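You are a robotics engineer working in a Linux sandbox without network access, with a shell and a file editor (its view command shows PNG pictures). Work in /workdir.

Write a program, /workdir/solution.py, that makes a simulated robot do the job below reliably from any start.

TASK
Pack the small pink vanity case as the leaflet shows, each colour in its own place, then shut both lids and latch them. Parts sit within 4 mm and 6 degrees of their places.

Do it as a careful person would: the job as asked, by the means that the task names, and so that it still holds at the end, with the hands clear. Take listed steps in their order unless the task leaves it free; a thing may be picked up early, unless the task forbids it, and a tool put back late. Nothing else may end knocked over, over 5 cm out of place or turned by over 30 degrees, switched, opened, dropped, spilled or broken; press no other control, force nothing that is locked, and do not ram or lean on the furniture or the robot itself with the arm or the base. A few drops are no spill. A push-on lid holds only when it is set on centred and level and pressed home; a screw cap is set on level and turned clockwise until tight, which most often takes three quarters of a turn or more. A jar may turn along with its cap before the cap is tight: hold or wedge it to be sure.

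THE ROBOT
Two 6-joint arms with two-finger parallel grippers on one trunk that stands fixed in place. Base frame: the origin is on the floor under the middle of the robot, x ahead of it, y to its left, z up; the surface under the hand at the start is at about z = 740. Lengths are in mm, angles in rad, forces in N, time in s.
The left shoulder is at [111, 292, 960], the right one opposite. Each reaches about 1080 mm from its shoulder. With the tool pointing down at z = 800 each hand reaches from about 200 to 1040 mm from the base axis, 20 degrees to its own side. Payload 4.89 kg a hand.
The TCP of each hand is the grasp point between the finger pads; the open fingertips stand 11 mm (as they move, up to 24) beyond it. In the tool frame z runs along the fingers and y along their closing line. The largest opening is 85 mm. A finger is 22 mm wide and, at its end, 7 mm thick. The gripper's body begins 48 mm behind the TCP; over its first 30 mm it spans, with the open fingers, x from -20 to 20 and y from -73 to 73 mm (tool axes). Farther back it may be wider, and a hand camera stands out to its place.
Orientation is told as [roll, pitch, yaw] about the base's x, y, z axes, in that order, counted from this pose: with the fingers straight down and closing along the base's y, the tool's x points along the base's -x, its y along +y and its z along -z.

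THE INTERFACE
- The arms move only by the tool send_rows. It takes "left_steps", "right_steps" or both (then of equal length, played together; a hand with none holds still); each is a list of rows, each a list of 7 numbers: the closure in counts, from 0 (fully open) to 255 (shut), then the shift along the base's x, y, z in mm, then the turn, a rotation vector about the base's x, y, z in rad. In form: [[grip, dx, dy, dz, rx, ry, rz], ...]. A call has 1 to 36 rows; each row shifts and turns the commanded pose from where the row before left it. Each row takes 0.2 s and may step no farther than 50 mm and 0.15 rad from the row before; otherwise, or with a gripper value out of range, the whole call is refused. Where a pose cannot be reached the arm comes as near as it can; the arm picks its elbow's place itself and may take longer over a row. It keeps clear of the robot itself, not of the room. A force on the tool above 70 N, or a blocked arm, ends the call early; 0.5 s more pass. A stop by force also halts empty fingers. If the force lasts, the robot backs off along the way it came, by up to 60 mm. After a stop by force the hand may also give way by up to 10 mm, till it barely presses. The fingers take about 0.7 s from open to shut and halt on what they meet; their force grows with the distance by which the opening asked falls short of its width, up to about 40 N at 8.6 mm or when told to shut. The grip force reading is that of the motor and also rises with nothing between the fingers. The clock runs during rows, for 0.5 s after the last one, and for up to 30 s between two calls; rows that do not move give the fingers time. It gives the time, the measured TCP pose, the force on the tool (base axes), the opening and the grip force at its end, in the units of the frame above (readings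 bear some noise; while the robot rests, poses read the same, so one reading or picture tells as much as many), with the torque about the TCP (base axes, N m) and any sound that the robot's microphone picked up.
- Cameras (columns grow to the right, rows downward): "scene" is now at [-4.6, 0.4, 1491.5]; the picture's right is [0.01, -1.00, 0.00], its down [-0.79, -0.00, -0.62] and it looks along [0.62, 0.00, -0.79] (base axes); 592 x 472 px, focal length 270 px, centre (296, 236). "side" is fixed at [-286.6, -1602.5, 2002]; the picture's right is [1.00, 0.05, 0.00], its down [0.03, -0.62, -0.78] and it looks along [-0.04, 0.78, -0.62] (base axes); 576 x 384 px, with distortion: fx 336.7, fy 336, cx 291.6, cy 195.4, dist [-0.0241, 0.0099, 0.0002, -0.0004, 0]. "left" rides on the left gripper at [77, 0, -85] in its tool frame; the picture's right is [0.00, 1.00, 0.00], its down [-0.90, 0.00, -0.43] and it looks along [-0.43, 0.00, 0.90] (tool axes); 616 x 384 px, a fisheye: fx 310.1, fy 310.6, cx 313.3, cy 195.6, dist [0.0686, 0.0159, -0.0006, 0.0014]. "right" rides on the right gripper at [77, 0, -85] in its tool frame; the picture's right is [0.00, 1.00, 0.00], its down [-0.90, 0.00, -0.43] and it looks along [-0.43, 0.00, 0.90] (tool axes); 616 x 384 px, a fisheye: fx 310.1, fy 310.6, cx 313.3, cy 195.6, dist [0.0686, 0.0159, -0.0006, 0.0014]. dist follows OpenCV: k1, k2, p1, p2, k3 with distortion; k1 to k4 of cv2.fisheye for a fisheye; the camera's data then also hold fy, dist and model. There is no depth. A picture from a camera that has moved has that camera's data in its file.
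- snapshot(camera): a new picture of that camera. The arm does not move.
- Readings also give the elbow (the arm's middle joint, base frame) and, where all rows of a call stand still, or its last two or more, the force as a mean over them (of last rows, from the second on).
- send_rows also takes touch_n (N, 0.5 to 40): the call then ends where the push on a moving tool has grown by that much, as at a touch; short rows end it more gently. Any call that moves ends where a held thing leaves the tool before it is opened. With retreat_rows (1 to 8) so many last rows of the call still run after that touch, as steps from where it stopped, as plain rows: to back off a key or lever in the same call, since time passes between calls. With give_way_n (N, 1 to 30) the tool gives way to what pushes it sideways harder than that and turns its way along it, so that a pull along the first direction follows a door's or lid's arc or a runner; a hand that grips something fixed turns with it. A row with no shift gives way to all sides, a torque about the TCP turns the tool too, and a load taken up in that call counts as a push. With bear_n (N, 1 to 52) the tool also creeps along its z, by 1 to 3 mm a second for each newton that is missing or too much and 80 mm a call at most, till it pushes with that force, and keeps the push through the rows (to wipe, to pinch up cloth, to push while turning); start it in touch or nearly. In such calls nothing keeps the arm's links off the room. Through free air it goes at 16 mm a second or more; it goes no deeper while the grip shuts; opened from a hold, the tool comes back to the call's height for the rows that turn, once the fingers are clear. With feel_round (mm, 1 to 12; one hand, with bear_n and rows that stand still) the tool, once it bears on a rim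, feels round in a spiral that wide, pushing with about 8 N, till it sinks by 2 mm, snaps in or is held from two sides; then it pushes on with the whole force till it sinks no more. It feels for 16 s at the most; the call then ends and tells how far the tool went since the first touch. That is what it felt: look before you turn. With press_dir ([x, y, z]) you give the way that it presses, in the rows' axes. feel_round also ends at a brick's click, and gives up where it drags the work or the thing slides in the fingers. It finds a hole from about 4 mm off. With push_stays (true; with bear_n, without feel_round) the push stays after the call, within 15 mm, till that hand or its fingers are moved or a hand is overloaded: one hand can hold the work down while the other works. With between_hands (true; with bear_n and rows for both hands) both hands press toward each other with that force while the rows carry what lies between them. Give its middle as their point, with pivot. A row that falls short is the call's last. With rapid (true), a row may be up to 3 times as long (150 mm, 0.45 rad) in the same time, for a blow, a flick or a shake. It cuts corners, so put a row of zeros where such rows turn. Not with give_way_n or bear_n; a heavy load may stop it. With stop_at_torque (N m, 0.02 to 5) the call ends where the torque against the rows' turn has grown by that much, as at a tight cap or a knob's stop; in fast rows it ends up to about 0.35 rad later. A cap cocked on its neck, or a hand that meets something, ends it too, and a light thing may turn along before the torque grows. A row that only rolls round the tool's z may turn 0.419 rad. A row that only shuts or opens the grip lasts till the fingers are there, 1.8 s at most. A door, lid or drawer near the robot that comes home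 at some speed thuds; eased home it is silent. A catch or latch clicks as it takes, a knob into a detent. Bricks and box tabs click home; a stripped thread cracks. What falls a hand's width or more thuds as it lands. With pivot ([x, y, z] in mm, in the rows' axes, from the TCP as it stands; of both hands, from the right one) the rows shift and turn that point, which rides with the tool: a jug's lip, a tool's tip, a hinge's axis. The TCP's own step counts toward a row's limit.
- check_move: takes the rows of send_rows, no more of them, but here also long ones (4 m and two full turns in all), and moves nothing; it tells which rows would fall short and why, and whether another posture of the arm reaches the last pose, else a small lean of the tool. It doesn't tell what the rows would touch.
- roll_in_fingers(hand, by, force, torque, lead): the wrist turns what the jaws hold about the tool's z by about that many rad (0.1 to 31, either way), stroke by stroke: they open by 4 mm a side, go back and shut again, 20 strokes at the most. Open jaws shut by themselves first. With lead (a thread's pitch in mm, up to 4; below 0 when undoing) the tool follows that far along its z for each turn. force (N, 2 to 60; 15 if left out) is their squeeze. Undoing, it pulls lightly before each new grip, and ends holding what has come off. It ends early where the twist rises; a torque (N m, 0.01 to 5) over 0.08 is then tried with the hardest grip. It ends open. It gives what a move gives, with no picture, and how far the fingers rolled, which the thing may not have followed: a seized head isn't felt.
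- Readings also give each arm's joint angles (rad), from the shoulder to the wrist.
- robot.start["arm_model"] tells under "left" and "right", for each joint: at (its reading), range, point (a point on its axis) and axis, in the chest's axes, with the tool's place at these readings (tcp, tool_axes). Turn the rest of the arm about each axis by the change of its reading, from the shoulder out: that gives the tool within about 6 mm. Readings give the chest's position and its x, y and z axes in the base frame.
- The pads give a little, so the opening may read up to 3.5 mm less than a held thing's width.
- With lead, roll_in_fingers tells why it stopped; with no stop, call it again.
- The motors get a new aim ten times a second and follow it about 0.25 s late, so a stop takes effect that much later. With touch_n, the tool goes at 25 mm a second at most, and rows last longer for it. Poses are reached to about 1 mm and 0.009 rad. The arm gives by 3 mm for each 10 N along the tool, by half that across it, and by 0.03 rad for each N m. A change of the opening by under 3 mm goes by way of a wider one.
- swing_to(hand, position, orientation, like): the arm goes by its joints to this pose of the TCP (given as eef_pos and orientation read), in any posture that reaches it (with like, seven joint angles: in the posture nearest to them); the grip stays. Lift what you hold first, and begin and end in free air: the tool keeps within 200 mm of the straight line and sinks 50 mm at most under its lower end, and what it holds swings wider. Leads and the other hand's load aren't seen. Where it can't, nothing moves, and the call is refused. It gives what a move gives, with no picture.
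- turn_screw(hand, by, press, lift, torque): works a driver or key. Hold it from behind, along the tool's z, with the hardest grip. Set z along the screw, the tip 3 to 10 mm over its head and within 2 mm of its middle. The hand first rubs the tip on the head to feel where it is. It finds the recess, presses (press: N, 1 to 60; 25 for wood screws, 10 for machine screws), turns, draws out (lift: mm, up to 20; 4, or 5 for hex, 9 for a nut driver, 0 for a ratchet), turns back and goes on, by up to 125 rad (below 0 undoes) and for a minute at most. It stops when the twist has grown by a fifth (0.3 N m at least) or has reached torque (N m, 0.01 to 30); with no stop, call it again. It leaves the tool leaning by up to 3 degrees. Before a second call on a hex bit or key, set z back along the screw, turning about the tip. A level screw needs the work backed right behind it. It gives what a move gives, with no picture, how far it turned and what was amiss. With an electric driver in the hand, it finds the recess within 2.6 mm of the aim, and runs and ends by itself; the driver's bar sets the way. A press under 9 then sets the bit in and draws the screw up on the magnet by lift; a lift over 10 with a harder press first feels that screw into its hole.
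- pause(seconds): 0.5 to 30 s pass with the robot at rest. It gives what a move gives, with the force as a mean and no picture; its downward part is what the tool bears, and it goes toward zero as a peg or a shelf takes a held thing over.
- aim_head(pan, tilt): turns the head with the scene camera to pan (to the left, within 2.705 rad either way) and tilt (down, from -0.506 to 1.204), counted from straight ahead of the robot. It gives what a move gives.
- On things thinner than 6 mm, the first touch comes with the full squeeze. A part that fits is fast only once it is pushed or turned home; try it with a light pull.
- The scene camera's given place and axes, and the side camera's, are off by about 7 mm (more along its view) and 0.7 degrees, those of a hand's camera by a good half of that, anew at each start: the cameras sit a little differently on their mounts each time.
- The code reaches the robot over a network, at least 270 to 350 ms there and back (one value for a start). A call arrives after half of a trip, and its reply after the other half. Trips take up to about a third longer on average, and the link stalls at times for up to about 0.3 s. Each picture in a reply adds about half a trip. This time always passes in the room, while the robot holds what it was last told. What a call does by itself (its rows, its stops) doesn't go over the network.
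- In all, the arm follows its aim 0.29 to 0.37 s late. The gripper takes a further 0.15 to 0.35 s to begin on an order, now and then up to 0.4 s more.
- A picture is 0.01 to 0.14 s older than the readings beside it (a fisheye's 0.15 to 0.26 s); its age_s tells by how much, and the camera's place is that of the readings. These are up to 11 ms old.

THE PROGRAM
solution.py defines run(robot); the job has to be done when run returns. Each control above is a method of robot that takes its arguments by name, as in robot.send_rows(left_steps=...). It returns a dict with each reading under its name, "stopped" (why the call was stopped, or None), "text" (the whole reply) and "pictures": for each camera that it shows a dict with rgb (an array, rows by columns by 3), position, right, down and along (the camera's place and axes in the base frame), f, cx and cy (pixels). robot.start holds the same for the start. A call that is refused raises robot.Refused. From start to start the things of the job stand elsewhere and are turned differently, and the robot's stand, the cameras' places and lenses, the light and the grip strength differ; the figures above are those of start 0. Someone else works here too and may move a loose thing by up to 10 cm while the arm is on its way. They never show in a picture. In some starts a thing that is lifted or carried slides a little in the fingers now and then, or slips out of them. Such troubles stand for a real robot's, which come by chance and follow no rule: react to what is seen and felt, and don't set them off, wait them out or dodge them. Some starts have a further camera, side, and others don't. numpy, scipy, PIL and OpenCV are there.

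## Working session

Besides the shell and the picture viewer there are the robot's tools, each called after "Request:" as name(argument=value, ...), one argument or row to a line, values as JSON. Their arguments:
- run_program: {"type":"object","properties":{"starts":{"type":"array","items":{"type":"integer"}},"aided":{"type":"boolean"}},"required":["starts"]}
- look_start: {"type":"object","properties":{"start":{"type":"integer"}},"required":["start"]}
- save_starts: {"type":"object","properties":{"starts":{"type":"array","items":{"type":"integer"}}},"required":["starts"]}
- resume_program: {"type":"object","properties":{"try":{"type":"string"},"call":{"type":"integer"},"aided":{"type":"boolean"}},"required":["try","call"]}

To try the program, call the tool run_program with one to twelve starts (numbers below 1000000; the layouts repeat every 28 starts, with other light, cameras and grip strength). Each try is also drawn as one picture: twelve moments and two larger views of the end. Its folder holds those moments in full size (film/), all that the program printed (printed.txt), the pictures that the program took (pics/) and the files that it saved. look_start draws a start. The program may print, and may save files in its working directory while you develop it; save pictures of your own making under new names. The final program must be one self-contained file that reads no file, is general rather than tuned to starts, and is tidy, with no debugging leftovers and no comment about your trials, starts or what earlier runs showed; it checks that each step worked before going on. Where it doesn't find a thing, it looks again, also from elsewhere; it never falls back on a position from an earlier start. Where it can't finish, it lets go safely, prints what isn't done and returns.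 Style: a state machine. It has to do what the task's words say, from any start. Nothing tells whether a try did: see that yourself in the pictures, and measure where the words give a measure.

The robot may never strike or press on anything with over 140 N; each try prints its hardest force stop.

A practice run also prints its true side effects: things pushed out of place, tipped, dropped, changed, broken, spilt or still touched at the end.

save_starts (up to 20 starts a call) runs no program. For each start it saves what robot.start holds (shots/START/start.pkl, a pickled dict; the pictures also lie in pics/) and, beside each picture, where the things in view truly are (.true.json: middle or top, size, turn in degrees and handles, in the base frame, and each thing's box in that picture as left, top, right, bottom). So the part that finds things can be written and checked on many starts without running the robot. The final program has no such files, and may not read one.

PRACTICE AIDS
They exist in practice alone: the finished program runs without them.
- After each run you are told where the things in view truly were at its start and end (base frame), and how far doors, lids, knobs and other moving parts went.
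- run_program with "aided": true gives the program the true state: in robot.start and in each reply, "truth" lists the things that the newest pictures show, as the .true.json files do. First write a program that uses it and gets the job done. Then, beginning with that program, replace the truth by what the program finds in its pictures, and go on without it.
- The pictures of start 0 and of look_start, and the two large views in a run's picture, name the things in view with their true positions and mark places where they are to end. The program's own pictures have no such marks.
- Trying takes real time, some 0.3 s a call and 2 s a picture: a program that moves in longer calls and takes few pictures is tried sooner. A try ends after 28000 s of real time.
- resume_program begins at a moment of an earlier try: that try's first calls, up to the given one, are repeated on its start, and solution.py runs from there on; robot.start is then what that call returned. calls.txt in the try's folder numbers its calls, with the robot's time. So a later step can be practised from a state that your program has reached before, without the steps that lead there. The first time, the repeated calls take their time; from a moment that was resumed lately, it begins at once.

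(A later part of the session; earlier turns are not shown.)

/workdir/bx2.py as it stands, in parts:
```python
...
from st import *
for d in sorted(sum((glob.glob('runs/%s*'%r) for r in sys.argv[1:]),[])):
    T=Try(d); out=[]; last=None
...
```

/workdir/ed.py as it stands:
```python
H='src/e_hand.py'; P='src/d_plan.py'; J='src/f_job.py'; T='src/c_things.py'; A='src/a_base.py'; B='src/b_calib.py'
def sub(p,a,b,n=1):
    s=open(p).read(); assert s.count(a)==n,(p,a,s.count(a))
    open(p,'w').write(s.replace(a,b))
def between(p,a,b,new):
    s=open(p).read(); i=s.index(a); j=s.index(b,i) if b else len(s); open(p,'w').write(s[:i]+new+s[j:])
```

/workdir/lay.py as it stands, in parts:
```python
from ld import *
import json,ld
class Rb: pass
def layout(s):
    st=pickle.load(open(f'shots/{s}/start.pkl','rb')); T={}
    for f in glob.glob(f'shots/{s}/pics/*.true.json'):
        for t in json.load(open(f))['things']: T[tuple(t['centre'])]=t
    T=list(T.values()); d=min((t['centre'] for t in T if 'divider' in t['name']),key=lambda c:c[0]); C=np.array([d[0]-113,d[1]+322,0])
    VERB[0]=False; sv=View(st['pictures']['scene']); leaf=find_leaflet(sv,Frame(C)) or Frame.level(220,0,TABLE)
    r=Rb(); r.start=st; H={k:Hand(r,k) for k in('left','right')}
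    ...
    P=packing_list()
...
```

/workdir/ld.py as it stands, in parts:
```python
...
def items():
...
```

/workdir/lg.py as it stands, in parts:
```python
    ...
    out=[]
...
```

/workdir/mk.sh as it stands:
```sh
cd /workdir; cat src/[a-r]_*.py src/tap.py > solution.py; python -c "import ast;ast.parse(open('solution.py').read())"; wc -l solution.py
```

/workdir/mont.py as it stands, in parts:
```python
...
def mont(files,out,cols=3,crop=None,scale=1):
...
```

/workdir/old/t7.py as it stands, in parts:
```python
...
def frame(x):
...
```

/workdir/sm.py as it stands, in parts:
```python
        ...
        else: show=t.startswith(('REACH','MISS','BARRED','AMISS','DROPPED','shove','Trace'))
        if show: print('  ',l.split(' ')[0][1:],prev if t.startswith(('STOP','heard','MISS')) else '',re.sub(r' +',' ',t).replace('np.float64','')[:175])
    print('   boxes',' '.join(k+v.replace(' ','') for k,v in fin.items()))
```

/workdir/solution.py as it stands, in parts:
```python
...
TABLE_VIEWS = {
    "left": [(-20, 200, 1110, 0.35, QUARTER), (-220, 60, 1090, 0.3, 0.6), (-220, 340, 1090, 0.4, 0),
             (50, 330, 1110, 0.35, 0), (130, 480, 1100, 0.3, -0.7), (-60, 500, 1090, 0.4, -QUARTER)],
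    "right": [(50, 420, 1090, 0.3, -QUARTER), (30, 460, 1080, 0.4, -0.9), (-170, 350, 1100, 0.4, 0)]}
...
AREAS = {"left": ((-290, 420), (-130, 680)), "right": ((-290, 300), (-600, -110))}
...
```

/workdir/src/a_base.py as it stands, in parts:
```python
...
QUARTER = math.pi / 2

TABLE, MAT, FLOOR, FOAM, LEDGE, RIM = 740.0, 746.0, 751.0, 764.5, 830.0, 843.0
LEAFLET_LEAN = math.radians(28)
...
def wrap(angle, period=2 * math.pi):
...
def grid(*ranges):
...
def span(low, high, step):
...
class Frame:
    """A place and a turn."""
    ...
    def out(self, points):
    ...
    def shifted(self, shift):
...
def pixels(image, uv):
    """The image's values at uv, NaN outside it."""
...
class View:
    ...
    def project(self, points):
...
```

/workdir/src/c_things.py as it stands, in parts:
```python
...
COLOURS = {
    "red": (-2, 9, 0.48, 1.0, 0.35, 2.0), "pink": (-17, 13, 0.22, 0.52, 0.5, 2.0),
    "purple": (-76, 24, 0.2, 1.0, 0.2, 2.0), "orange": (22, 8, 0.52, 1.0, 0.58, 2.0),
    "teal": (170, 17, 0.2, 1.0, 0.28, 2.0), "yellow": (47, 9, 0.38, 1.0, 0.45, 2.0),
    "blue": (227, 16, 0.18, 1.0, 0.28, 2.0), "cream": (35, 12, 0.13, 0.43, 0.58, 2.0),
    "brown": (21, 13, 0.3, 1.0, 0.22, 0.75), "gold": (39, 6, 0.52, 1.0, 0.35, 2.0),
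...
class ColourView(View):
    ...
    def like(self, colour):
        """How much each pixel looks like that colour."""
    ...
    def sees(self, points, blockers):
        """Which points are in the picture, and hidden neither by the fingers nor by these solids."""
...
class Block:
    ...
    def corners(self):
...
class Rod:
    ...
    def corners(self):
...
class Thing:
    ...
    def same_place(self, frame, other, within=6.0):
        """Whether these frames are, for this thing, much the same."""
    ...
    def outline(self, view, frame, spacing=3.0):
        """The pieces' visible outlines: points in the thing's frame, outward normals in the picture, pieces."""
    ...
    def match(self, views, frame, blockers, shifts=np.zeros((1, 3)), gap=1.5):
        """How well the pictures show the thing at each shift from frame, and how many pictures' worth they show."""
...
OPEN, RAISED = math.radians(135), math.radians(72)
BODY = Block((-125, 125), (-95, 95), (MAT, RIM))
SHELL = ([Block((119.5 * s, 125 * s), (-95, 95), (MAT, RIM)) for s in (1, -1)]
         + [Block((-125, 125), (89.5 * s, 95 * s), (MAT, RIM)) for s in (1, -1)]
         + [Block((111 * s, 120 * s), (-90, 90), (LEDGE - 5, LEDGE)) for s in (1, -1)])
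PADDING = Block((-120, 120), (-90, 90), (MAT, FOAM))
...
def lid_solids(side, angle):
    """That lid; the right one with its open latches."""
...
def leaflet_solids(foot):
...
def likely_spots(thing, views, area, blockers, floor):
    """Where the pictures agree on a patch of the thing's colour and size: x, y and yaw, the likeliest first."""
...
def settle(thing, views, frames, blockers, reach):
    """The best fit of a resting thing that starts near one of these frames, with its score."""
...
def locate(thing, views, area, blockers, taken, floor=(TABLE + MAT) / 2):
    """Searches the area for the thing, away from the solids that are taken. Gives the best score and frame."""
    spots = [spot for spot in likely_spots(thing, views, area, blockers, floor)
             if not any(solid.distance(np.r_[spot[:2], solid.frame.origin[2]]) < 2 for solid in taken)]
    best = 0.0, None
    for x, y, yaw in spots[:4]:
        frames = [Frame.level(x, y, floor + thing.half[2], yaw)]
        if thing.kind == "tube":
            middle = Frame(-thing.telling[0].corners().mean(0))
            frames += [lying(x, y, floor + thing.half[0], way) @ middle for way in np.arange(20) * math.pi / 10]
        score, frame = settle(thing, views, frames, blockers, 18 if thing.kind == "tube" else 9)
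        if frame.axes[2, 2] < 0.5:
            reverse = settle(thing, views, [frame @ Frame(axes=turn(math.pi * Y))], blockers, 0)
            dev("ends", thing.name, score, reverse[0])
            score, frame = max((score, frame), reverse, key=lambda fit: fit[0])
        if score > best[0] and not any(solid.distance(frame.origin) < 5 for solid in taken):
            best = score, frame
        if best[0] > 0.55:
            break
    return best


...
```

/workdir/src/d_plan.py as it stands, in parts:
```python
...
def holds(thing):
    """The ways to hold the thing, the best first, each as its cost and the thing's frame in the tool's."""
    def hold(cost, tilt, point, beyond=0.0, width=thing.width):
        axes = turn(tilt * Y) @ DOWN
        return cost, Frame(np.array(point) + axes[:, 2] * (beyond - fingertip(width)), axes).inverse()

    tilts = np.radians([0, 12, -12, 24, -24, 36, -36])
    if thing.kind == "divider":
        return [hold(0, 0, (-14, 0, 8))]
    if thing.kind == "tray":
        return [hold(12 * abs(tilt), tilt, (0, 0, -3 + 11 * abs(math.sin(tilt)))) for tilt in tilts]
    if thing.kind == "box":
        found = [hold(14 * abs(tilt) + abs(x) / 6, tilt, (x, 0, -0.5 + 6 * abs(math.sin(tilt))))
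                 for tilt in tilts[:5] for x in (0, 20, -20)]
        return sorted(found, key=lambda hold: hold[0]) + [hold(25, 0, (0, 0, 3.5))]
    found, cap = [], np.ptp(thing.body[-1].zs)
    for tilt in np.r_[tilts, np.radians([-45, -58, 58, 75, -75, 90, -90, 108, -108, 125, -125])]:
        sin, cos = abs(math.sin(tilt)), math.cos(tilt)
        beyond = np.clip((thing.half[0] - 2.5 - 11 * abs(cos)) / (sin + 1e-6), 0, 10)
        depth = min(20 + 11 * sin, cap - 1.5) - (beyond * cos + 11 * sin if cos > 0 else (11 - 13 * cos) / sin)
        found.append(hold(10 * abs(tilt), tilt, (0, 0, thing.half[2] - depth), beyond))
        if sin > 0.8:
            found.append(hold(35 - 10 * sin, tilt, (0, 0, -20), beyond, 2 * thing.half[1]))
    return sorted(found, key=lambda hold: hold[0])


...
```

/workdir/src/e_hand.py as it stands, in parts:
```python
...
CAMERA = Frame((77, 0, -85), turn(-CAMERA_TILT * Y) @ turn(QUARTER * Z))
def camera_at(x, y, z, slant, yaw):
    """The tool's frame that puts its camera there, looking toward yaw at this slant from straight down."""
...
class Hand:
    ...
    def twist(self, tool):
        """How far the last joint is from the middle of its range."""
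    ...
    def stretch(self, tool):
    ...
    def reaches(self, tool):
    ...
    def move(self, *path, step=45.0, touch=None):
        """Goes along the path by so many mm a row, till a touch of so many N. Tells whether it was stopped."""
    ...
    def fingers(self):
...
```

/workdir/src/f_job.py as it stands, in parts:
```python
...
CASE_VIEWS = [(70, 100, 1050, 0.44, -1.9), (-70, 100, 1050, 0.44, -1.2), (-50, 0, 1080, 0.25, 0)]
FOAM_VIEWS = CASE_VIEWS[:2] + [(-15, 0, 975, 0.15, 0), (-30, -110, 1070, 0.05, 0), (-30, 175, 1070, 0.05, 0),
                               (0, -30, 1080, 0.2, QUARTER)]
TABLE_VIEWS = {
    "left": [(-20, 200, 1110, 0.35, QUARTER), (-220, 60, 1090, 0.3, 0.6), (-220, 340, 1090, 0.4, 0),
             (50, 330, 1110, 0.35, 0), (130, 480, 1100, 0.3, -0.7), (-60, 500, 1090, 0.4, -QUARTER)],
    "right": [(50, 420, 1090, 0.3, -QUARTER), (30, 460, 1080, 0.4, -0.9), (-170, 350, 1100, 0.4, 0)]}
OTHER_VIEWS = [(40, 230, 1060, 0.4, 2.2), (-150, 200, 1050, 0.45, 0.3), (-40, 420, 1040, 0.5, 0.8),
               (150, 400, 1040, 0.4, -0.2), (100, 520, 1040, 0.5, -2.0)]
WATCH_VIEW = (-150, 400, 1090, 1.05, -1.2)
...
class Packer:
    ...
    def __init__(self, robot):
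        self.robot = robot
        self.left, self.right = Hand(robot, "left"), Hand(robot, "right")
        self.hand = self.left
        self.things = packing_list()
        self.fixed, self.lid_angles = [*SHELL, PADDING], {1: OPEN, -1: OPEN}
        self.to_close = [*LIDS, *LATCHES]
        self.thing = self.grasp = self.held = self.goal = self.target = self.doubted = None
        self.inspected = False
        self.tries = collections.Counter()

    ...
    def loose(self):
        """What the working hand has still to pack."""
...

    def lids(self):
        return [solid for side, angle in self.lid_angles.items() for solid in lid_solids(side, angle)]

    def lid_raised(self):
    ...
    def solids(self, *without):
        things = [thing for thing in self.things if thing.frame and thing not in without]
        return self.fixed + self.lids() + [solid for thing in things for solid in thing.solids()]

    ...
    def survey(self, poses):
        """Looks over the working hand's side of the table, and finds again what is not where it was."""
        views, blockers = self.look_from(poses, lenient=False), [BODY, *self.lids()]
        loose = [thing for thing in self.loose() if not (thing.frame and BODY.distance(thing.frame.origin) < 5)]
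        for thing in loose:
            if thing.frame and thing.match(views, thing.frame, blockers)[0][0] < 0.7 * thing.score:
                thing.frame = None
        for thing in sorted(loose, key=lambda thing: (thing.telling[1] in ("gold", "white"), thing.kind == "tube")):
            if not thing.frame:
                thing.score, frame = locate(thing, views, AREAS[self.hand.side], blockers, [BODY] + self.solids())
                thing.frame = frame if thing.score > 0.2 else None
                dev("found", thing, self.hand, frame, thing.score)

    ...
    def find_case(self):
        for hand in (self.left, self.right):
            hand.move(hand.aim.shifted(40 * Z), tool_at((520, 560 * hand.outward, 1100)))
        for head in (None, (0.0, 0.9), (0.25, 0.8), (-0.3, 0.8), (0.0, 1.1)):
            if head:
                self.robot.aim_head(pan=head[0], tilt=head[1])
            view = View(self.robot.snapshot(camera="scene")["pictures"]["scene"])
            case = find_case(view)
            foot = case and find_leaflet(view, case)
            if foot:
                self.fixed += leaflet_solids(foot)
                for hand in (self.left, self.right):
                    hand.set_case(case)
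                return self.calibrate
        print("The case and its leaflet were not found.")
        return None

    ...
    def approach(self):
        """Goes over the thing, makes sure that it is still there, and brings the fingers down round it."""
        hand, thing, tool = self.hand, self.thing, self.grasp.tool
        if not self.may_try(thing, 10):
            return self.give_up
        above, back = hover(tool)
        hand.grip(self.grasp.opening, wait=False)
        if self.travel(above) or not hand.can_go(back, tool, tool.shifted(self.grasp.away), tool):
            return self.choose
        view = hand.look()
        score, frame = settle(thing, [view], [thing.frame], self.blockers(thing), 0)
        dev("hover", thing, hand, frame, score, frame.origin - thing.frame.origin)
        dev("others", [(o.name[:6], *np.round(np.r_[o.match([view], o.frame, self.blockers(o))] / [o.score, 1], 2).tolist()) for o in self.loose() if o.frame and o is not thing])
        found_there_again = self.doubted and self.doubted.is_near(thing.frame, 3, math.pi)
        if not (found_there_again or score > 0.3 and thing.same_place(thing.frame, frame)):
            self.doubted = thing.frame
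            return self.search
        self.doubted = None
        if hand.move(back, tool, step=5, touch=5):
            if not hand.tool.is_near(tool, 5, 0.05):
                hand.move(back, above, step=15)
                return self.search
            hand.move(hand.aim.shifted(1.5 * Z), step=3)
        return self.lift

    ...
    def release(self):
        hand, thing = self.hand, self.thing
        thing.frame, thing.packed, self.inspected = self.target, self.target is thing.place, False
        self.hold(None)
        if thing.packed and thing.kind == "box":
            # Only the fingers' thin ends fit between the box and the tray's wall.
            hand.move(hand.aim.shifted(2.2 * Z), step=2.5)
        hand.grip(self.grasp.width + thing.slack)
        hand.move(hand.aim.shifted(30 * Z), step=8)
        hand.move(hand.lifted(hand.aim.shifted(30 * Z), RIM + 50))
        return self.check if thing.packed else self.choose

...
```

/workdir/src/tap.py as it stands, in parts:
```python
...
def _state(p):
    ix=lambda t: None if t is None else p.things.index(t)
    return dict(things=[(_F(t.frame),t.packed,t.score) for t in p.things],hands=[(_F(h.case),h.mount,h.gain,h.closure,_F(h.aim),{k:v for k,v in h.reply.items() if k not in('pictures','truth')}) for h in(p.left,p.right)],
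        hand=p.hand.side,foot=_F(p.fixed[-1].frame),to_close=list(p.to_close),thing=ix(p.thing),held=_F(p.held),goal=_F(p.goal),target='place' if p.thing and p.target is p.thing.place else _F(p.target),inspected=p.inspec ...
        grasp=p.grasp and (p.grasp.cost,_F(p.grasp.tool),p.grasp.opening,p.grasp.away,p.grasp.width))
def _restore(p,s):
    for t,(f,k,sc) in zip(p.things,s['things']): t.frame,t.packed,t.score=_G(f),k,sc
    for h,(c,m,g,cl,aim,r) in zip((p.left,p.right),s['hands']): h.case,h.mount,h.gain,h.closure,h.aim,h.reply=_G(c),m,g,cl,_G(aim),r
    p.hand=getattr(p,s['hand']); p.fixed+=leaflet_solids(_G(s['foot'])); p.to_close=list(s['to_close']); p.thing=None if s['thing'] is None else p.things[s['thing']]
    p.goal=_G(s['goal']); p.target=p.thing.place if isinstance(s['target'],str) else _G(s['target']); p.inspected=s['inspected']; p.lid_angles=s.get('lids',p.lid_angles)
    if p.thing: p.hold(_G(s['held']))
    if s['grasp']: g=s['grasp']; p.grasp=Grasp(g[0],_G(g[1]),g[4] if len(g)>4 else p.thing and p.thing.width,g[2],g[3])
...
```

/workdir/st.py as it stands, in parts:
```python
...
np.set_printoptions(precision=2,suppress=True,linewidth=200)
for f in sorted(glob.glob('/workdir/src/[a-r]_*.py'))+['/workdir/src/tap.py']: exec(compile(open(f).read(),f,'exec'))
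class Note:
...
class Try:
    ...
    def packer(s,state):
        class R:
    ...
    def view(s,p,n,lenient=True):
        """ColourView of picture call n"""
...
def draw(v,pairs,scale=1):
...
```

```bash
cd /workdir && cat > tmp.py <<'E'
from ed import *
sub(J,'''            hand.move(hand.aim.shifted(2.2 * Z), step=2.5)
''','''            thick = min(solid.corners()[:, 2].min() for solid in hand.fingers()[2:])
            hand.move(hand.aim.shifted(Z * max(0.5, TRAY_RIM + 2.5 - thick)), step=2.5)
''')
sub(A,'TABLE, MAT, FLOOR, FOAM, LEDGE, RIM = 740.0, 746.0, 751.0, 764.5, 830.0, 843.0','TABLE, MAT, FLOOR, FOAM, LEDGE, RIM, TRAY_RIM = 740.0, 746.0, 751.0, 764.5, 830.0, 843.0, 851.0')
sub(P,'(x, 0, -0.5 + 6 * abs(math.sin(tilt)))','(x, 0, 0.5 + 6 * abs(math.sin(tilt)))')
sub(J,'score > 0.3 and thing.same_place','score > 0.24 and thing.same_place')
E
python tmp.py; awk '/^# .*start(51|55|54) /{p=1} /^# .*start(5[2368]) /{p=0} p' v/s019.txt | cut -c1-150
```

```text
# 019_start51 L23 [404 933] The case is packed, shut and latched.
   25  found pink lip colour at [290.9 102.5 756.4] ERR [ 174.9 -294.5 -25.6] tilt 82.1/0 dyaw 0.0 0.22
   132  == make_room pink lip colour
   132  == search pink lip colour
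   144  found pink lip colour at [-79.7 229.9 782.8] ERR [ 0.3 -0.1 0.8] tilt 0.1/0 dyaw 0.0 0.35
   150  ends pink lip colour 0.32 0.34
   150  found inside pink lip colour at [ 46.5 -61.5 772.5] ERR [-34.5 2.5 -14.5] tilt 89.6/0 dyaw 0.0 0.34
   217  seat [0. 0. 0.] [-0.2 0.3 5.6]
   328 approach STOP stopped in row 20 (left hand): the force on the tool changed by as much as was asked; the comma
   329  == search white box
   341  found white box at [ 73.2 404.7 755.8] ERR [ 0.2 -0.3 -0.2] tilt 0.4/0 dyaw -0.2 0.74
   boxes tr[-0.2,-0.5] gr[0.2,-0.6]/[0.0,-1.0] le[0.3,-0.4]/[0.0,-0.0] wh[-0.3,0.6]/[-0.0,1.0] li[-0.4,-0.3]/[-0.0,-1.0]
# 019_start54 L26 [482 1064] The case is packed, shut and latched.
   25  cpu 21.2
   42  found back divider at [ 110. -322.1 780. ] ERR [-3. -0.1 4. ] tilt 1.9/2 dyaw -0.4 0.59
   61  == inspect front divider
   79  held back divider at [ 41.4 -0.1 893.1] ERR [0.4 0.9 2.1] tilt 8.7/1 dyaw -0.5 [-0.78 0. 1.28] 144.13 2.80
   79  == carry back divider
   85  seat [0. 0. 0.] [-0. -0.7 8.4]
   91  hover back divider at [ 108.7 -319.6 778. ] ERR [-2.3 1.4 2. ] tilt 3.5/2 dyaw 0.3 0.28 [-1.25 2.43 -1.96]
   91  == search back divider
   97  found back divider at [ 108.9 -321.2 776. ] ERR [-2.1 -0.2 -0. ] tilt 6.9/2 dyaw -0.2 0.67
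   238  seat [0. 0. 0.] [-0.7 -0.2 14. ]
   290  sits front divider at [-43.9 -1.4 781. ] ERR [-3.9 -1.4 -0. ] tilt 0.0/0 dyaw -0.2 0.70 [-1.43 3.9 -0. ] 3
   314 approach STOP stopped in row 20 (left hand): the force on the tool changed by as much as was asked; the comma
   318  == search white box
   330  found white box at [ 59.1 333.8 756.7] ERR [ 1.1 -0.2 0.7] tilt 0.9/0 dyaw -0.5 0.69
   410  AMISS white box at [-57.2 -46.3 843.1] ERR [-0.2 -0.3 1.1] tilt 3.5/0 dyaw 0.3 0.81
   436  sits lilac box at [-55.1 45.8 842.3] ERR [-0.1 -0.2 0.3] tilt 0.0/0 dyaw 0.2 0.82 [2.59 3.18 0. ] 3
   436  AMISS lilac box at [-55. 45.8 842.8] ERR [-0. -0.2 0.8] tilt 0.9/0 dyaw 0.1 0.82
   440 approach STOP stopped in row 12 (left hand): the force on the tool changed by as much as was asked; the comma
   466 shut_lid heard: thud
   boxes tr[-1.0,-0.0] wh[0.8,-1.1]/[1.0,-0.0] gr[1.9,0.8]/[2.0,0.0] le[2.4,-0.3]/[2.0,1.0] li[0.8,-0.8]/[1.0,-1.0]
# 019_start55 L27 [422 1020] The case is packed, shut and latched.
   25  found teal nail lacquer at [155.9 122.7 779.9] ERR [ 10.9 -20.3 -2.1] tilt 0.0/0 dyaw 0.0 0.41
   173  hover teal nail lacquer at [155. 124. 778.8] ERR [ 10. -19. -3.2] tilt 0.0/0 dyaw 0.0 0.20 [-0.96 1.27 -1.08]
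   173  == search teal nail lacquer
   185  found teal nail lacquer at [130.6 125.5 754. ] ERR [129.6 124.5 -33. ] tilt 92.1/0 dyaw 0.0 0.45
   202  == make_room teal nail lacquer
   217  == make_room teal nail lacquer
   217  == search teal nail lacquer
   217  cpu 20.1
   229  found teal nail lacquer at [129.9 130.3 752.6] ERR [128.9 129.3 -34.4] tilt 91.8/0 dyaw 0.0 0.43
   229  == make_room teal nail lacquer
   229  == search teal nail lacquer
   241  found teal nail lacquer at [146.2 141.2 780.4] ERR [145.2 140.2 -6.6] tilt 0.1/0 dyaw 0.0 0.51
   406 shut_lid heard: thud
   boxes tr[-0.2,0.3] wh[-0.3,0.4]/[-0.0,1.0] le[-0.2,0.2]/[-1.0,1.0] li[0.5,0.8]/[1.0,0.0] gr[-0.6,0.9]/[-1.0,0.0]
```

```bash
cd /workdir && cat > t11.py <<'E'
from st import *
ims=[]
for s,name,tr,ns in ((55,'teal',(145,143,782),range(15,26,2)),(51,'pink',(-80,230,782),range(15,26,2))):
    T=Try('runs/019_start%d'%s); p=T.packer([x for x in T.S if x[1]=='choose'][0][2]); t=next(t for t in p.things if t.name.startswith(name))
    f=Frame(tr)
    for n in ns:
        v=T.view(p,n,False); uv=v.project(f.origin)
        im=draw(v,[(t,t.frame)],3)[::-1,::-1]; im=cv2.copyMakeBorder(np.ascontiguousarray(im),600,600,600,600,0)
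        u=np.clip(uv*3+600,150,[616*3+1050,384*3+1050]).astype(int); c=im[u[1]-100:u[1]+100,u[0]-100:u[0]+100][::-1,::-1].copy()
        sc=t.match([v],f,[BODY,*p.lids()]); cv2.putText(c,'%.2f %.2f'%(sc[0][0],sc[1]),(3,15),0,.5,(0,0,255),1); ims.append(c)
mont(ims,'v/a.png',6,scale=1)
E
OMP_NUM_THREADS=1 python t11.py
```

```text
(no output)
```

View /workdir/v/a.png

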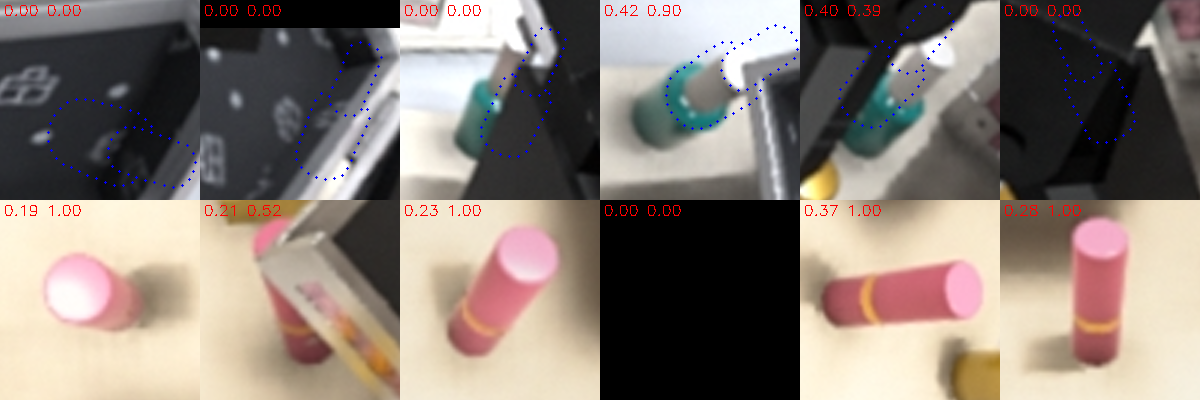

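```bash
cd /workdir && cat > t12.py <<'E'
from st import *
import copy,lay
T=Try('runs/019_start55'); p=T.packer([x for x in T.S if x[1]=='choose'][0][2]); v0=T.view(p,15,False)
def fake(pose):
    v=copy.copy(v0); v.camera=camera_at(*pose)@CAMERA; return v
pts=[]
for s in range(28):
    try: H,P,F,C,leaf=lay.layout(s)
    except Exception as e: continue
    pts+=[t.frame.origin[:2] for t in P if t.frame and t.kind in('tube','box')]
pts=np.array(pts); print(len(pts),pts.min(0),pts.max(0))
B=[BODY,*p.lids()]
G=grid(span(-220,340,40),span(-60,620,40))
def cover(v,xy):
    q=np.stack([np.c_[xy,np.full(len(xy),z)] for z in(750,780,810)],1)
    return v.sees(q.reshape(-1,3),B).reshape(len(xy),3).all(1)
def show(poses):
    V=[fake(q) for q in poses]; c=sum(cover(v,G).astype(int) for v in V).reshape(15,-1); 
    for i in range(14,-1,-1): print('%4d'%(-220+40*i),''.join(str(k) for k in c[i,::-1]))
    n=sum(cover(v,pts).astype(int) for v in V); print(np.bincount(n),pts[n<3].round().tolist())
show(TABLE_VIEWS['left'])
base=sum(cover(fake(q),pts).astype(int) for q in TABLE_VIEWS['left']); R=[]
for x in(100,150,190):
  for y in(150,200,250,300):
    for sl in(.2,.35,.5):
      for yaw in np.arange(-2.4,1.7,.4):
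        R.append((np.maximum(0,3-(base+cover(fake((x,y,1100,sl,yaw)),pts))).__pow__(2).sum(),(x,y,1100,sl,round(yaw,1))))
print(np.maximum(0,3-base).__pow__(2).sum(),sorted(R)[:12])
E
OMP_NUM_THREADS=1 python t12.py | sed 's/np.float64//g;s/np.int64//g'
```

```text
364 [-201.  -47.] [329. 564.]
 340 111003344443110000
 300 111114444443110001
 260 233224444432111111
 220 233323444431021111
 180 233334455432110111
 140 344434455332000000
 100 134445554443100000
  60 124445544442100000
  20 233345556553200000
 -20 234335556553200000
 -60 223324444443300000
-100 123333444553200000
-140 112222244453332221
-180 112222245443332221
-220 223333443334442221
[  1   3  39  75 153  89   4] [[-135.0, 531.0], [-152.0, 405.0], [-166.0, 503.0], [-153.0, 61.0], [-158.0, 382.0], [-192.0, 445.0], [164.0, 163.0], [-160.0, 468.0], [-145.0, 544.0], [-129.0, 366.0], [-156.0, 490.0], [-149.0, 425.0], [-158.0, -47.0], [-147.0, 482.0], [-158.0, 503.0], [-163.0, 369.0], [-145.0, 500.0], [-143.0, 486.0], [-167.0, 40.0], [-164.0, -14.0], [-167.0, 487.0], [-191.0, -11.0], [214.0, 441.0], [-142.0, 511.0], [-191.0, 453.0], [-71.0, 564.0], [-168.0, 501.0], [-168.0, 17.0], [-147.0, 494.0], [158.0, 111.0], [-147.0, 420.0], [245.0, 487.0], [-174.0, 495.0], [-168.0, 67.0], [-151.0, 385.0], [-144.0, 513.0], [-189.0, 56.0], [-161.0, 510.0], [-152.0, 37.0], [-162.0, 515.0], [152.0, 148.0], [236.0, 452.0], [145.0, 143.0]]
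60 [((16), (100, 300, 1100, 0.2, (0.8))), ((17), (100, 150, 1100, 0.5, (1.2))), ((17), (100, 250, 1100, 0.2, (1.2))), ((18), (100, 150, 1100, 0.35, (1.2))), ((19), (100, 250, 1100, 0.2, (-2.4))), ((19), (100, 250, 1100, 0.2, (0.8))), ((19), (100, 300, 1100, 0.2, (-2.4))), ((19), (100, 300, 1100, 0.35, (-2.4))), ((19), (100, 300, 1100, 0.5, (-2.4))), ((19), (150, 150, 1100, 0.35, (1.2))), ((19), (150, 250, 1100, 0.2, (1.2))), ((19), (150, 300, 1100, 0.2, (-2.0)))]
```

```bash
cd /workdir && cat > t13.py <<'E'
from st import *
D={}
for d in sorted(glob.glob('runs/01[789]*')):
    T=Try(d); p=T.packer([x for x in T.S if x[1]=='choose'][0][2]); V=[T.view(p,n,False) for n in range(15,26,2) if T.C[n][1]=='snapshot']
    if len(V)<6: continue
    B=[BODY,*p.lids()]
    for t in p.things:
        if t.kind not in('tube','box'): continue
        if d.endswith('51') and t.name.startswith('pink'): t.frame=Frame((-80,230,782))
        pc,col=t.pieces[0] if t.kind=='tube' and 'lip' not in t.name else t.telling
        H=[]
        for v in V:
            pts,nr,pi=t.outline(v,t.frame); w=t.frame.out(pts); k=v.sees(w,B)&np.array([t.pieces[i][1]==col for i in pi])
            if k.sum()>3: H.append(pixels(v.hsv,v.project(w[k])-2*nr[k]))
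        H=np.concatenate(H); H[:,0]=wrap(H[:,0]-COLOURS[col][0],360)+COLOURS[col][0]
        D.setdefault(col,[]).append(np.r_[np.nanmedian(H,0),t.match(V,t.frame,B)[0][0]])
for c,r in D.items():
    r=np.array(r); print(c.ljust(7),COLOURS[c],'| h',np.percentile(r[:,0],[0,50,100]).round(),'s',np.percentile(r[:,1],[0,50,100]),'v',np.percentile(r[:,2],[0,50,100]),'score',np.percentile(r[:,3],[0,20,50]))
pickle.dump(D,open('hsv.pkl','wb'))
print(np.array(D['pink'])[:,[0,1,2,3]].T); print(np.array(D['red']).T)
E
OMP_NUM_THREADS=1 python t13.py
```

```text
red     (-2, 9, 0.48, 1.0, 0.35, 2.0) | h [-3. -1.  8.] s [0.52 0.57 0.62] v [0.6  0.7  0.81] score [0.37 0.46 0.54]
pink    (-17, 13, 0.22, 0.52, 0.5, 2.0) | h [-16. -13. -10.] s [0.32 0.39 0.47] v [0.75 0.85 0.97] score [0.32 0.41 0.53]
purple  (-76, 24, 0.2, 1.0, 0.2, 2.0) | h [-80. -65. -51.] s [0.26 0.3  0.51] v [0.45 0.56 0.66] score [0.35 0.41 0.49]
orange  (22, 8, 0.52, 1.0, 0.58, 2.0) | h [18. 20. 24.] s [0.57 0.63 0.75] v [0.8  0.91 1.04] score [0.46 0.54 0.6 ]
teal    (170, 17, 0.2, 1.0, 0.28, 2.0) | h [137. 172. 174.] s [0.16 0.27 0.54] v [0.42 0.58 0.63] score [0.41 0.6  0.68]
yellow  (47, 9, 0.38, 1.0, 0.45, 2.0) | h [38. 40. 43.] s [0.46 0.51 0.6 ] v [0.63 0.78 0.94] score [0.54 0.57 0.66]
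blue    (227, 16, 0.18, 1.0, 0.28, 2.0) | h [229. 238. 257.] s [0.14 0.21 0.48] v [0.51 0.63 0.74] score [0.56 0.6  0.64]
cream   (35, 12, 0.13, 0.43, 0.58, 2.0) | h [28. 30. 33.] s [0.19 0.23 0.27] v [0.62 0.79 0.9 ] score [0.35 0.56 0.61]
brown   (21, 13, 0.3, 1.0, 0.22, 0.75) | h [17. 24. 27.] s [0.22 0.33 0.39] v [0.43 0.57 0.66] score [0.38 0.47 0.52]
green   (143, 12, 0.24, 1.0, 0.22, 2.0) | h [141. 146. 147.] s [0.29 0.45 0.49] v [0.48 0.58 0.7 ] score [0.47 0.69 0.75]
lemon   (49, 12, 0.33, 1.0, 0.42, 2.0) | h [44. 47. 60.] s [0.28 0.45 0.52] v [0.91 1.1  1.26] score [0.43 0.69 0.81]
lilac   (-84, 16, 0.14, 0.58, 0.38, 2.0) | h [-88. -87. -79.] s [0.24 0.3  0.34] v [0.74 1.05 1.12] score [0.61 0.68 0.73]
white   (0, 360, -1.0, 0.2, 0.7, 3.0) | h [-147.    3.   34.] s [0.   0.01 0.07] v [0.91 1.21 1.33] score [0.7  0.79 0.86]
[[-10.64 -11.23 -12.67 -16.4  -13.02 -10.55 -16.19 -16.45 -14.45 -12.31 -15.95 -16.02 -12.35 -11.75 -15.64 -10.09  -9.77 -16.26 -13.14 -10.86]
 [  0.4    0.39   0.35   0.43   0.38   0.39   0.43   0.45   0.35   0.37   0.39   0.45   0.32   0.38   0.47   0.4    0.37   0.39   0.4    0.4 ]
 [  0.79   0.86   0.96   0.84   0.79   0.93   0.88   0.87   0.84   0.91   0.82   0.77   0.86   0.97   0.81   0.9    0.82   0.79   0.75   0.93]
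 [  0.52   0.53   0.41   0.65   0.51   0.54   0.66   0.67   0.4    0.32   0.64   0.61   0.34   0.46   0.52   0.53   0.39   0.6    0.54   0.55]]
[[-1.17  5.01  7.89 -3.22 -1.76 -0.71 -0.82  2.35  1.4  -1.   -1.06 -0.65 -0.96  5.4   3.7  -2.44 -0.94  3.78 -0.72 -2.09]
 [ 0.59  0.55  0.53  0.62  0.56  0.56  0.58  0.54  0.58  0.58  0.56  0.57  0.53  0.52  0.59  0.61  0.58  0.57  0.56  0.62]
 [ 0.66  0.7   0.81  0.73  0.65  0.77  0.75  0.67  0.6   0.68  0.75  0.7   0.68  0.81  0.76  0.78  0.64  0.66  0.67  0.74]
 [ 0.56  0.47  0.37  0.59  0.52  0.57  0.55  0.43  0.42  0.56  0.55  0.55  0.5   0.42  0.49  0.72  0.61  0.53  0.51  0.68]]
```

```bash
cd /workdir && cat > t14.py <<'E'
from st import *
T=Try('runs/019_start51'); p=T.packer([x for x in T.S if x[1]=='choose'][0][2]); V=[T.view(p,n,False) for n in range(15,26,2)]
t=next(t for t in p.things if t.name.startswith('pink')); t.frame=None; B=[BODY,*p.lids()]
sp=likely_spots(t,V,AREAS['left'],B,743); print(np.array(sp)[:10,:2].tolist())
print([(o.name[:6],o.frame.origin.round().tolist()) for o in p.things if o.frame and 'lip' in o.name])
NOTE.verbose=True; s,f=locate(t,V,AREAS['left'],B,[BODY]+p.solids()); print(s,f.origin)
s,f=settle(t,V,[Frame((-80,230,779))],B,18); print(s,f.origin)
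ims=[]
for v in (V[0],V[2],V[4],V[5]):
    uv=v.project((-80,230,782)).astype(int); sl=np.s_[max(0,uv[1]-25):uv[1]+25,max(0,uv[0]-25):uv[0]+25]
    for im in (v.rgb[sl][:,:,::-1],np.dstack([v.like('pink')[sl]*255]*3),np.dstack([v.like('red')[sl]*255]*3)): ims.append(cv2.resize(im.astype(np.uint8),(200,200),interpolation=0))
    print(v.hsv[uv[1],uv[0]],v.rgb[uv[1],uv[0]])
mont(ims,'v/a.png',6,scale=1); print(p.left.gain)
E
OMP_NUM_THREADS=1 python t14.py; grep "found" runs/019_start51/dev.txt | head -14 | cut -c1-120
```

```text
[[262.0, 110.0], [262.0, -78.0], [302.0, 98.0], [246.0, -46.0], [278.0, 70.0], [-78.0, 230.0], [282.0, -130.0], [306.0, 38.0], [226.0, 122.0], [-82.0, 110.0]]
[('red li', [-114.0, 513.0, 777.0]), ('purple', [40.0, 409.0, 783.0]), ('orange', [116.0, 397.0, 783.0])]
     ends pink lip colour 0.21 0.22
     ends pink lip colour 0.18 0.19
     ends pink lip colour 0.16 0.12
     ends pink lip colour 0.12 0.11
0.22107453407238903 [290.95 102.52 756.42]
0.34826859830392715 [-79.57 229.96 782.75]
[304.5    0.15   1.12] [255. 210. 227.]
[347.41   0.45   0.95] [213. 116. 126.]
[349.52   0.48   0.87] [196. 100. 108.]
[350.65   0.47   0.85] [190.  98. 104.]
[0. 0. 0.]
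[25 49] found green box at [214.4 363.7 752.4] ERR [ 0.4 -0.3 -0.6] tilt 4.2/4 dyaw 0.1 0.68
[25 49] found lemon box at [ -6.9 302.8 756. ] ERR [ 0.1 -0.2  0. ] tilt 1.3/0 dyaw 0.3 0.64
[25 49] found lilac box at [110.4 263.8 755.8] ERR [ 0.4 -0.2 -0.2] tilt 0.9/0 dyaw 0.0 0.67
[25 49] found red lip colour at [-113.7  513.2  776.7] ERR [0.3 0.2 0.7] tilt 0.2/0 dyaw 0.0 0.56
[25 49] found pink lip colour at [290.9 102.5 756.4] ERR [ 174.9 -294.5  -25.6] tilt 82.1/0 dyaw 0.0 0.22
[25 49] found purple lip colour at [ 40.2 409.1 782.6] ERR [0.2 0.1 0.6] tilt 0.1/0 dyaw 0.0 0.45
[25 49] found orange lip colour at [116.  397.1 782.9] ERR [0.  0.1 0.9] tilt 0.1/0 dyaw 0.0 0.54
[25 49] found teal nail lacquer at [ 27.4 502.3 778. ] ERR [0.4 0.3 2. ] tilt 0.1/0 dyaw 0.0 0.71
[25 49] found yellow nail lacquer at [-164.9  197.1  783.2] ERR [0.1 0.1 1.2] tilt 0.1/0 dyaw 0.0 0.54
[25 49] found blue nail lacquer at [152.  196.1 783. ] ERR [0.  0.1 1. ] tilt 0.1/0 dyaw 0.0 0.61
[25 49] found brown skin tint at [-40.9 519.3 777.9] ERR [0.1 0.3 1.9] tilt 0.2/0 dyaw 0.0 0.58
[25 49] found white box at [110.2 341.1 756.3] ERR [0.2 0.1 0.3] tilt 0.6/0 dyaw 0.2 0.83
[25 49] found cream skin tint at [139.9 490.3 777. ] ERR [-0.1  0.3  1. ] tilt 0.1/0 dyaw 0.0 0.63
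[42 107] found back divider at [ 151.4 -321.5  774.4] ERR [ 0.4  0.5 -1.6] tilt 2.4/2 dyaw -0.1 0.73
```

View /workdir/v/a.png

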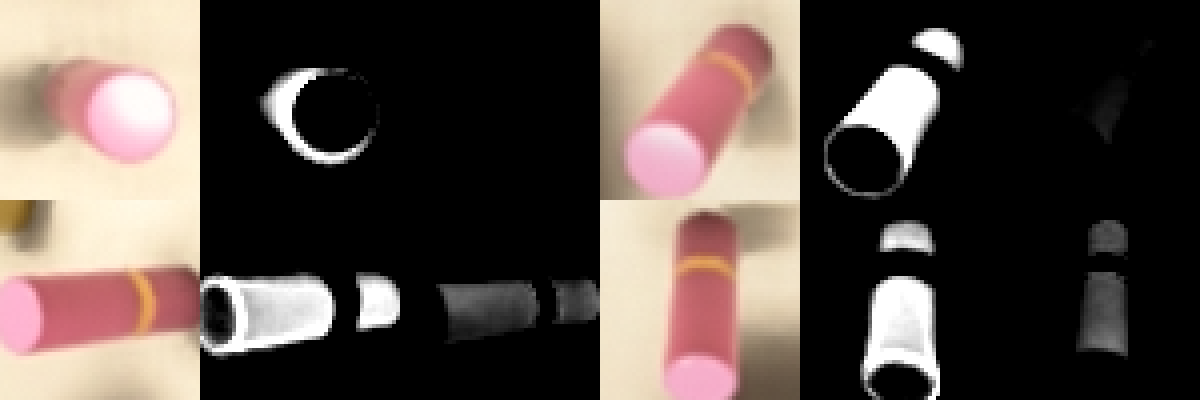

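```bash
cd /workdir && cat > tmp.py <<'E'
from ed import *
sub(T,'"pink": (-17, 13,','"pink": (-21, 17,')
sub(T,'spots[:4]','spots[:6]')
sub(J,'self.fixed, self.lid_angles = [*SHELL, PADDING], {1: OPEN, -1: OPEN}','self.leaflet, self.lid_angles = [], {1: OPEN, -1: OPEN}')
sub(J,'''    def lids(self):
        return [solid for side, angle in self.lid_angles.items() for solid in lid_solids(side, angle)]
''','''    def screens(self):
        """The leaflet and the lids."""
        return self.leaflet + [solid for side, angle in self.lid_angles.items() for solid in lid_solids(side, angle)]
''')
sub(J,'return self.fixed + self.lids() + [solid','return [*SHELL, PADDING] + self.screens() + [solid')
sub(J,'[BODY, *self.lids()]','[BODY] + self.screens()')
sub(J,'self.fixed += leaflet_solids(foot)','self.leaflet = leaflet_solids(foot)')
sub(J,'if thing.score > 0.2 else','if thing.score > 0.24 else')
sub(J,'''(-20, 200, 1110, 0.35, QUARTER), (-220, 60, 1090, 0.3, 0.6), (-220, 340, 1090, 0.4, 0),
             (50, 330''','''(150, 150, 1100, 0.35, 1.2), (-20, 200, 1110, 0.35, QUARTER), (-220, 60, 1090, 0.3, 0.6),
             (-220, 340, 1090, 0.4, 0), (50, 330''')
sub(J,'(130, 480, 1100, 0.3, -0.7), (-60','(130, 480, 1100, 0.3, -0.7),\n             (-60')
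sub('src/tap.py','p.fixed[-1].frame','p.leaflet[-1].frame'); sub('src/tap.py','p.fixed+=leaflet','p.leaflet=leaflet')
E
python tmp.py; sh mk.sh; cat > sv.py <<'E'
from st import *
for d in sorted(sum((glob.glob('runs/%s*'%r) for r in sys.argv[1:]),[])):
    T=Try(d); st=[x for x in T.S if x[1]=='choose'][0]; p=T.packer(st[2]); old=[t.frame for t in p.things]
    if 0 in [len(T.C[0][3].get('truth',[]))]: continue
    t0=time.time(); out=''
    for h,k in ((p.left,6),(p.right,3)):
        ns=[c[0] for c in T.C[:st[0]+1] if c[1]=='snapshot' and c[2]['camera']==h.side][5:5+k]
        V=[T.view(p,n,False) for n in ns]; NOTE.truth=sum((T.C[n][3]['truth'] for n in ns),[]); p.hand=h
        for t in p.loose(): t.frame=None
        p.look_from=lambda poses,lenient: V; p.survey(None)
        for t in p.loose():
            o=old[p.things.index(t)]
            if not t.frame or not o or not t.same_place(t.frame,o,2) or t.score<.36: out+='\n    %s %.2f %s'%(t.name,t.score,ERR(t,h,t.frame))
    print(d[5:],'%.0fs'%(time.time()-t0),'pink %.2f'%p.things[3].score,out,flush=True)
E
export OMP_NUM_THREADS=1 OPENBLAS_NUM_THREADS=1; (timeout 560 python sv.py 017 018 019_start6 > o1.txt 2>&1 & timeout 560 python sv.py 019_start5 > o2.txt 2>&1; wait); cat o1.txt o2.txt; python - <<'E'
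from lay import *
for s in range(28):
    try: H,P,F,C,leaf=layout(s)
    except Exception as e: print(s,'x',end=' '); continue
    for side,h in H.items():
        for v in FOAM_VIEWS+CASE_VIEWS+TABLE_VIEWS[side]+OTHER_VIEWS+[WATCH_VIEW]:
            t=camera_at(v[0],v[1]*h.outward,v[2],v[3],v[4]*h.outward)
            if not h.reaches(t): print(s,C[:2],side,v,int(h.stretch(t)),round(h.twist(t),2))
E
```

```text
1679 solution.py
017_start41 20s pink 0.52 
017_start44 15s pink 0.55 
018_start42 18s pink 0.42 
018_start43 18s pink 0.65 
018_start45 16s pink 0.52 
018_start47 17s pink 0.54 
018_start48 16s pink 0.66 
    teal nail lacquer 0.19 NONE
018_start49 21s pink 0.67 
019_start60 26s pink 0.54 
019_start61 20s pink 0.55 
019_start50 25s pink 0.42 
019_start51 18s pink 0.42 
    pink lip colour 0.42 at [-79.6 230.  782.7] ERR [ 0.4 -0.   0.7] tilt 0.2/0 dyaw 0.0
019_start52 18s pink 0.65 
019_start53 19s pink 0.61 
019_start54 17s pink 0.38 
    purple lip colour 0.35 at [-97.6 216.3 783.3] ERR [1.4 0.3 1.3] tilt 0.1/0 dyaw 0.0
    cream skin tint 0.35 at [154.  145.6 779.9] ERR [ 2.  -2.4 -2.1] tilt 0.1/0 dyaw 0.0
019_start55 16s pink 0.47 
019_start56 23s pink 0.52 
019_start57 20s pink 0.54 
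019_start58 22s pink 0.44 
019_start59 23s pink 0.60 
    purple lip colour 0.36 at [-153.3   59.8  781.2] ERR [-0.3 -1.2 -0.8] tilt 0.2/0 dyaw 0.0
2 [583. -95.] left (-30, -110, 1070, 0.05, 0) 820 0.63
5 [ 533. -145.] left (-30, -110, 1070, 0.05, 0) 821 0.71
10 [583. -95.] left (-30, -110, 1070, 0.05, 0) 820 0.63
20 [633. -45.] left (-30, -110, 1070, 0.05, 0) 823 0.55
21 [ 533. -145.] left (-30, -110, 1070, 0.05, 0) 821 0.71
24 [633. -45.] left (-30, -110, 1070, 0.05, 0) 823 0.55
```

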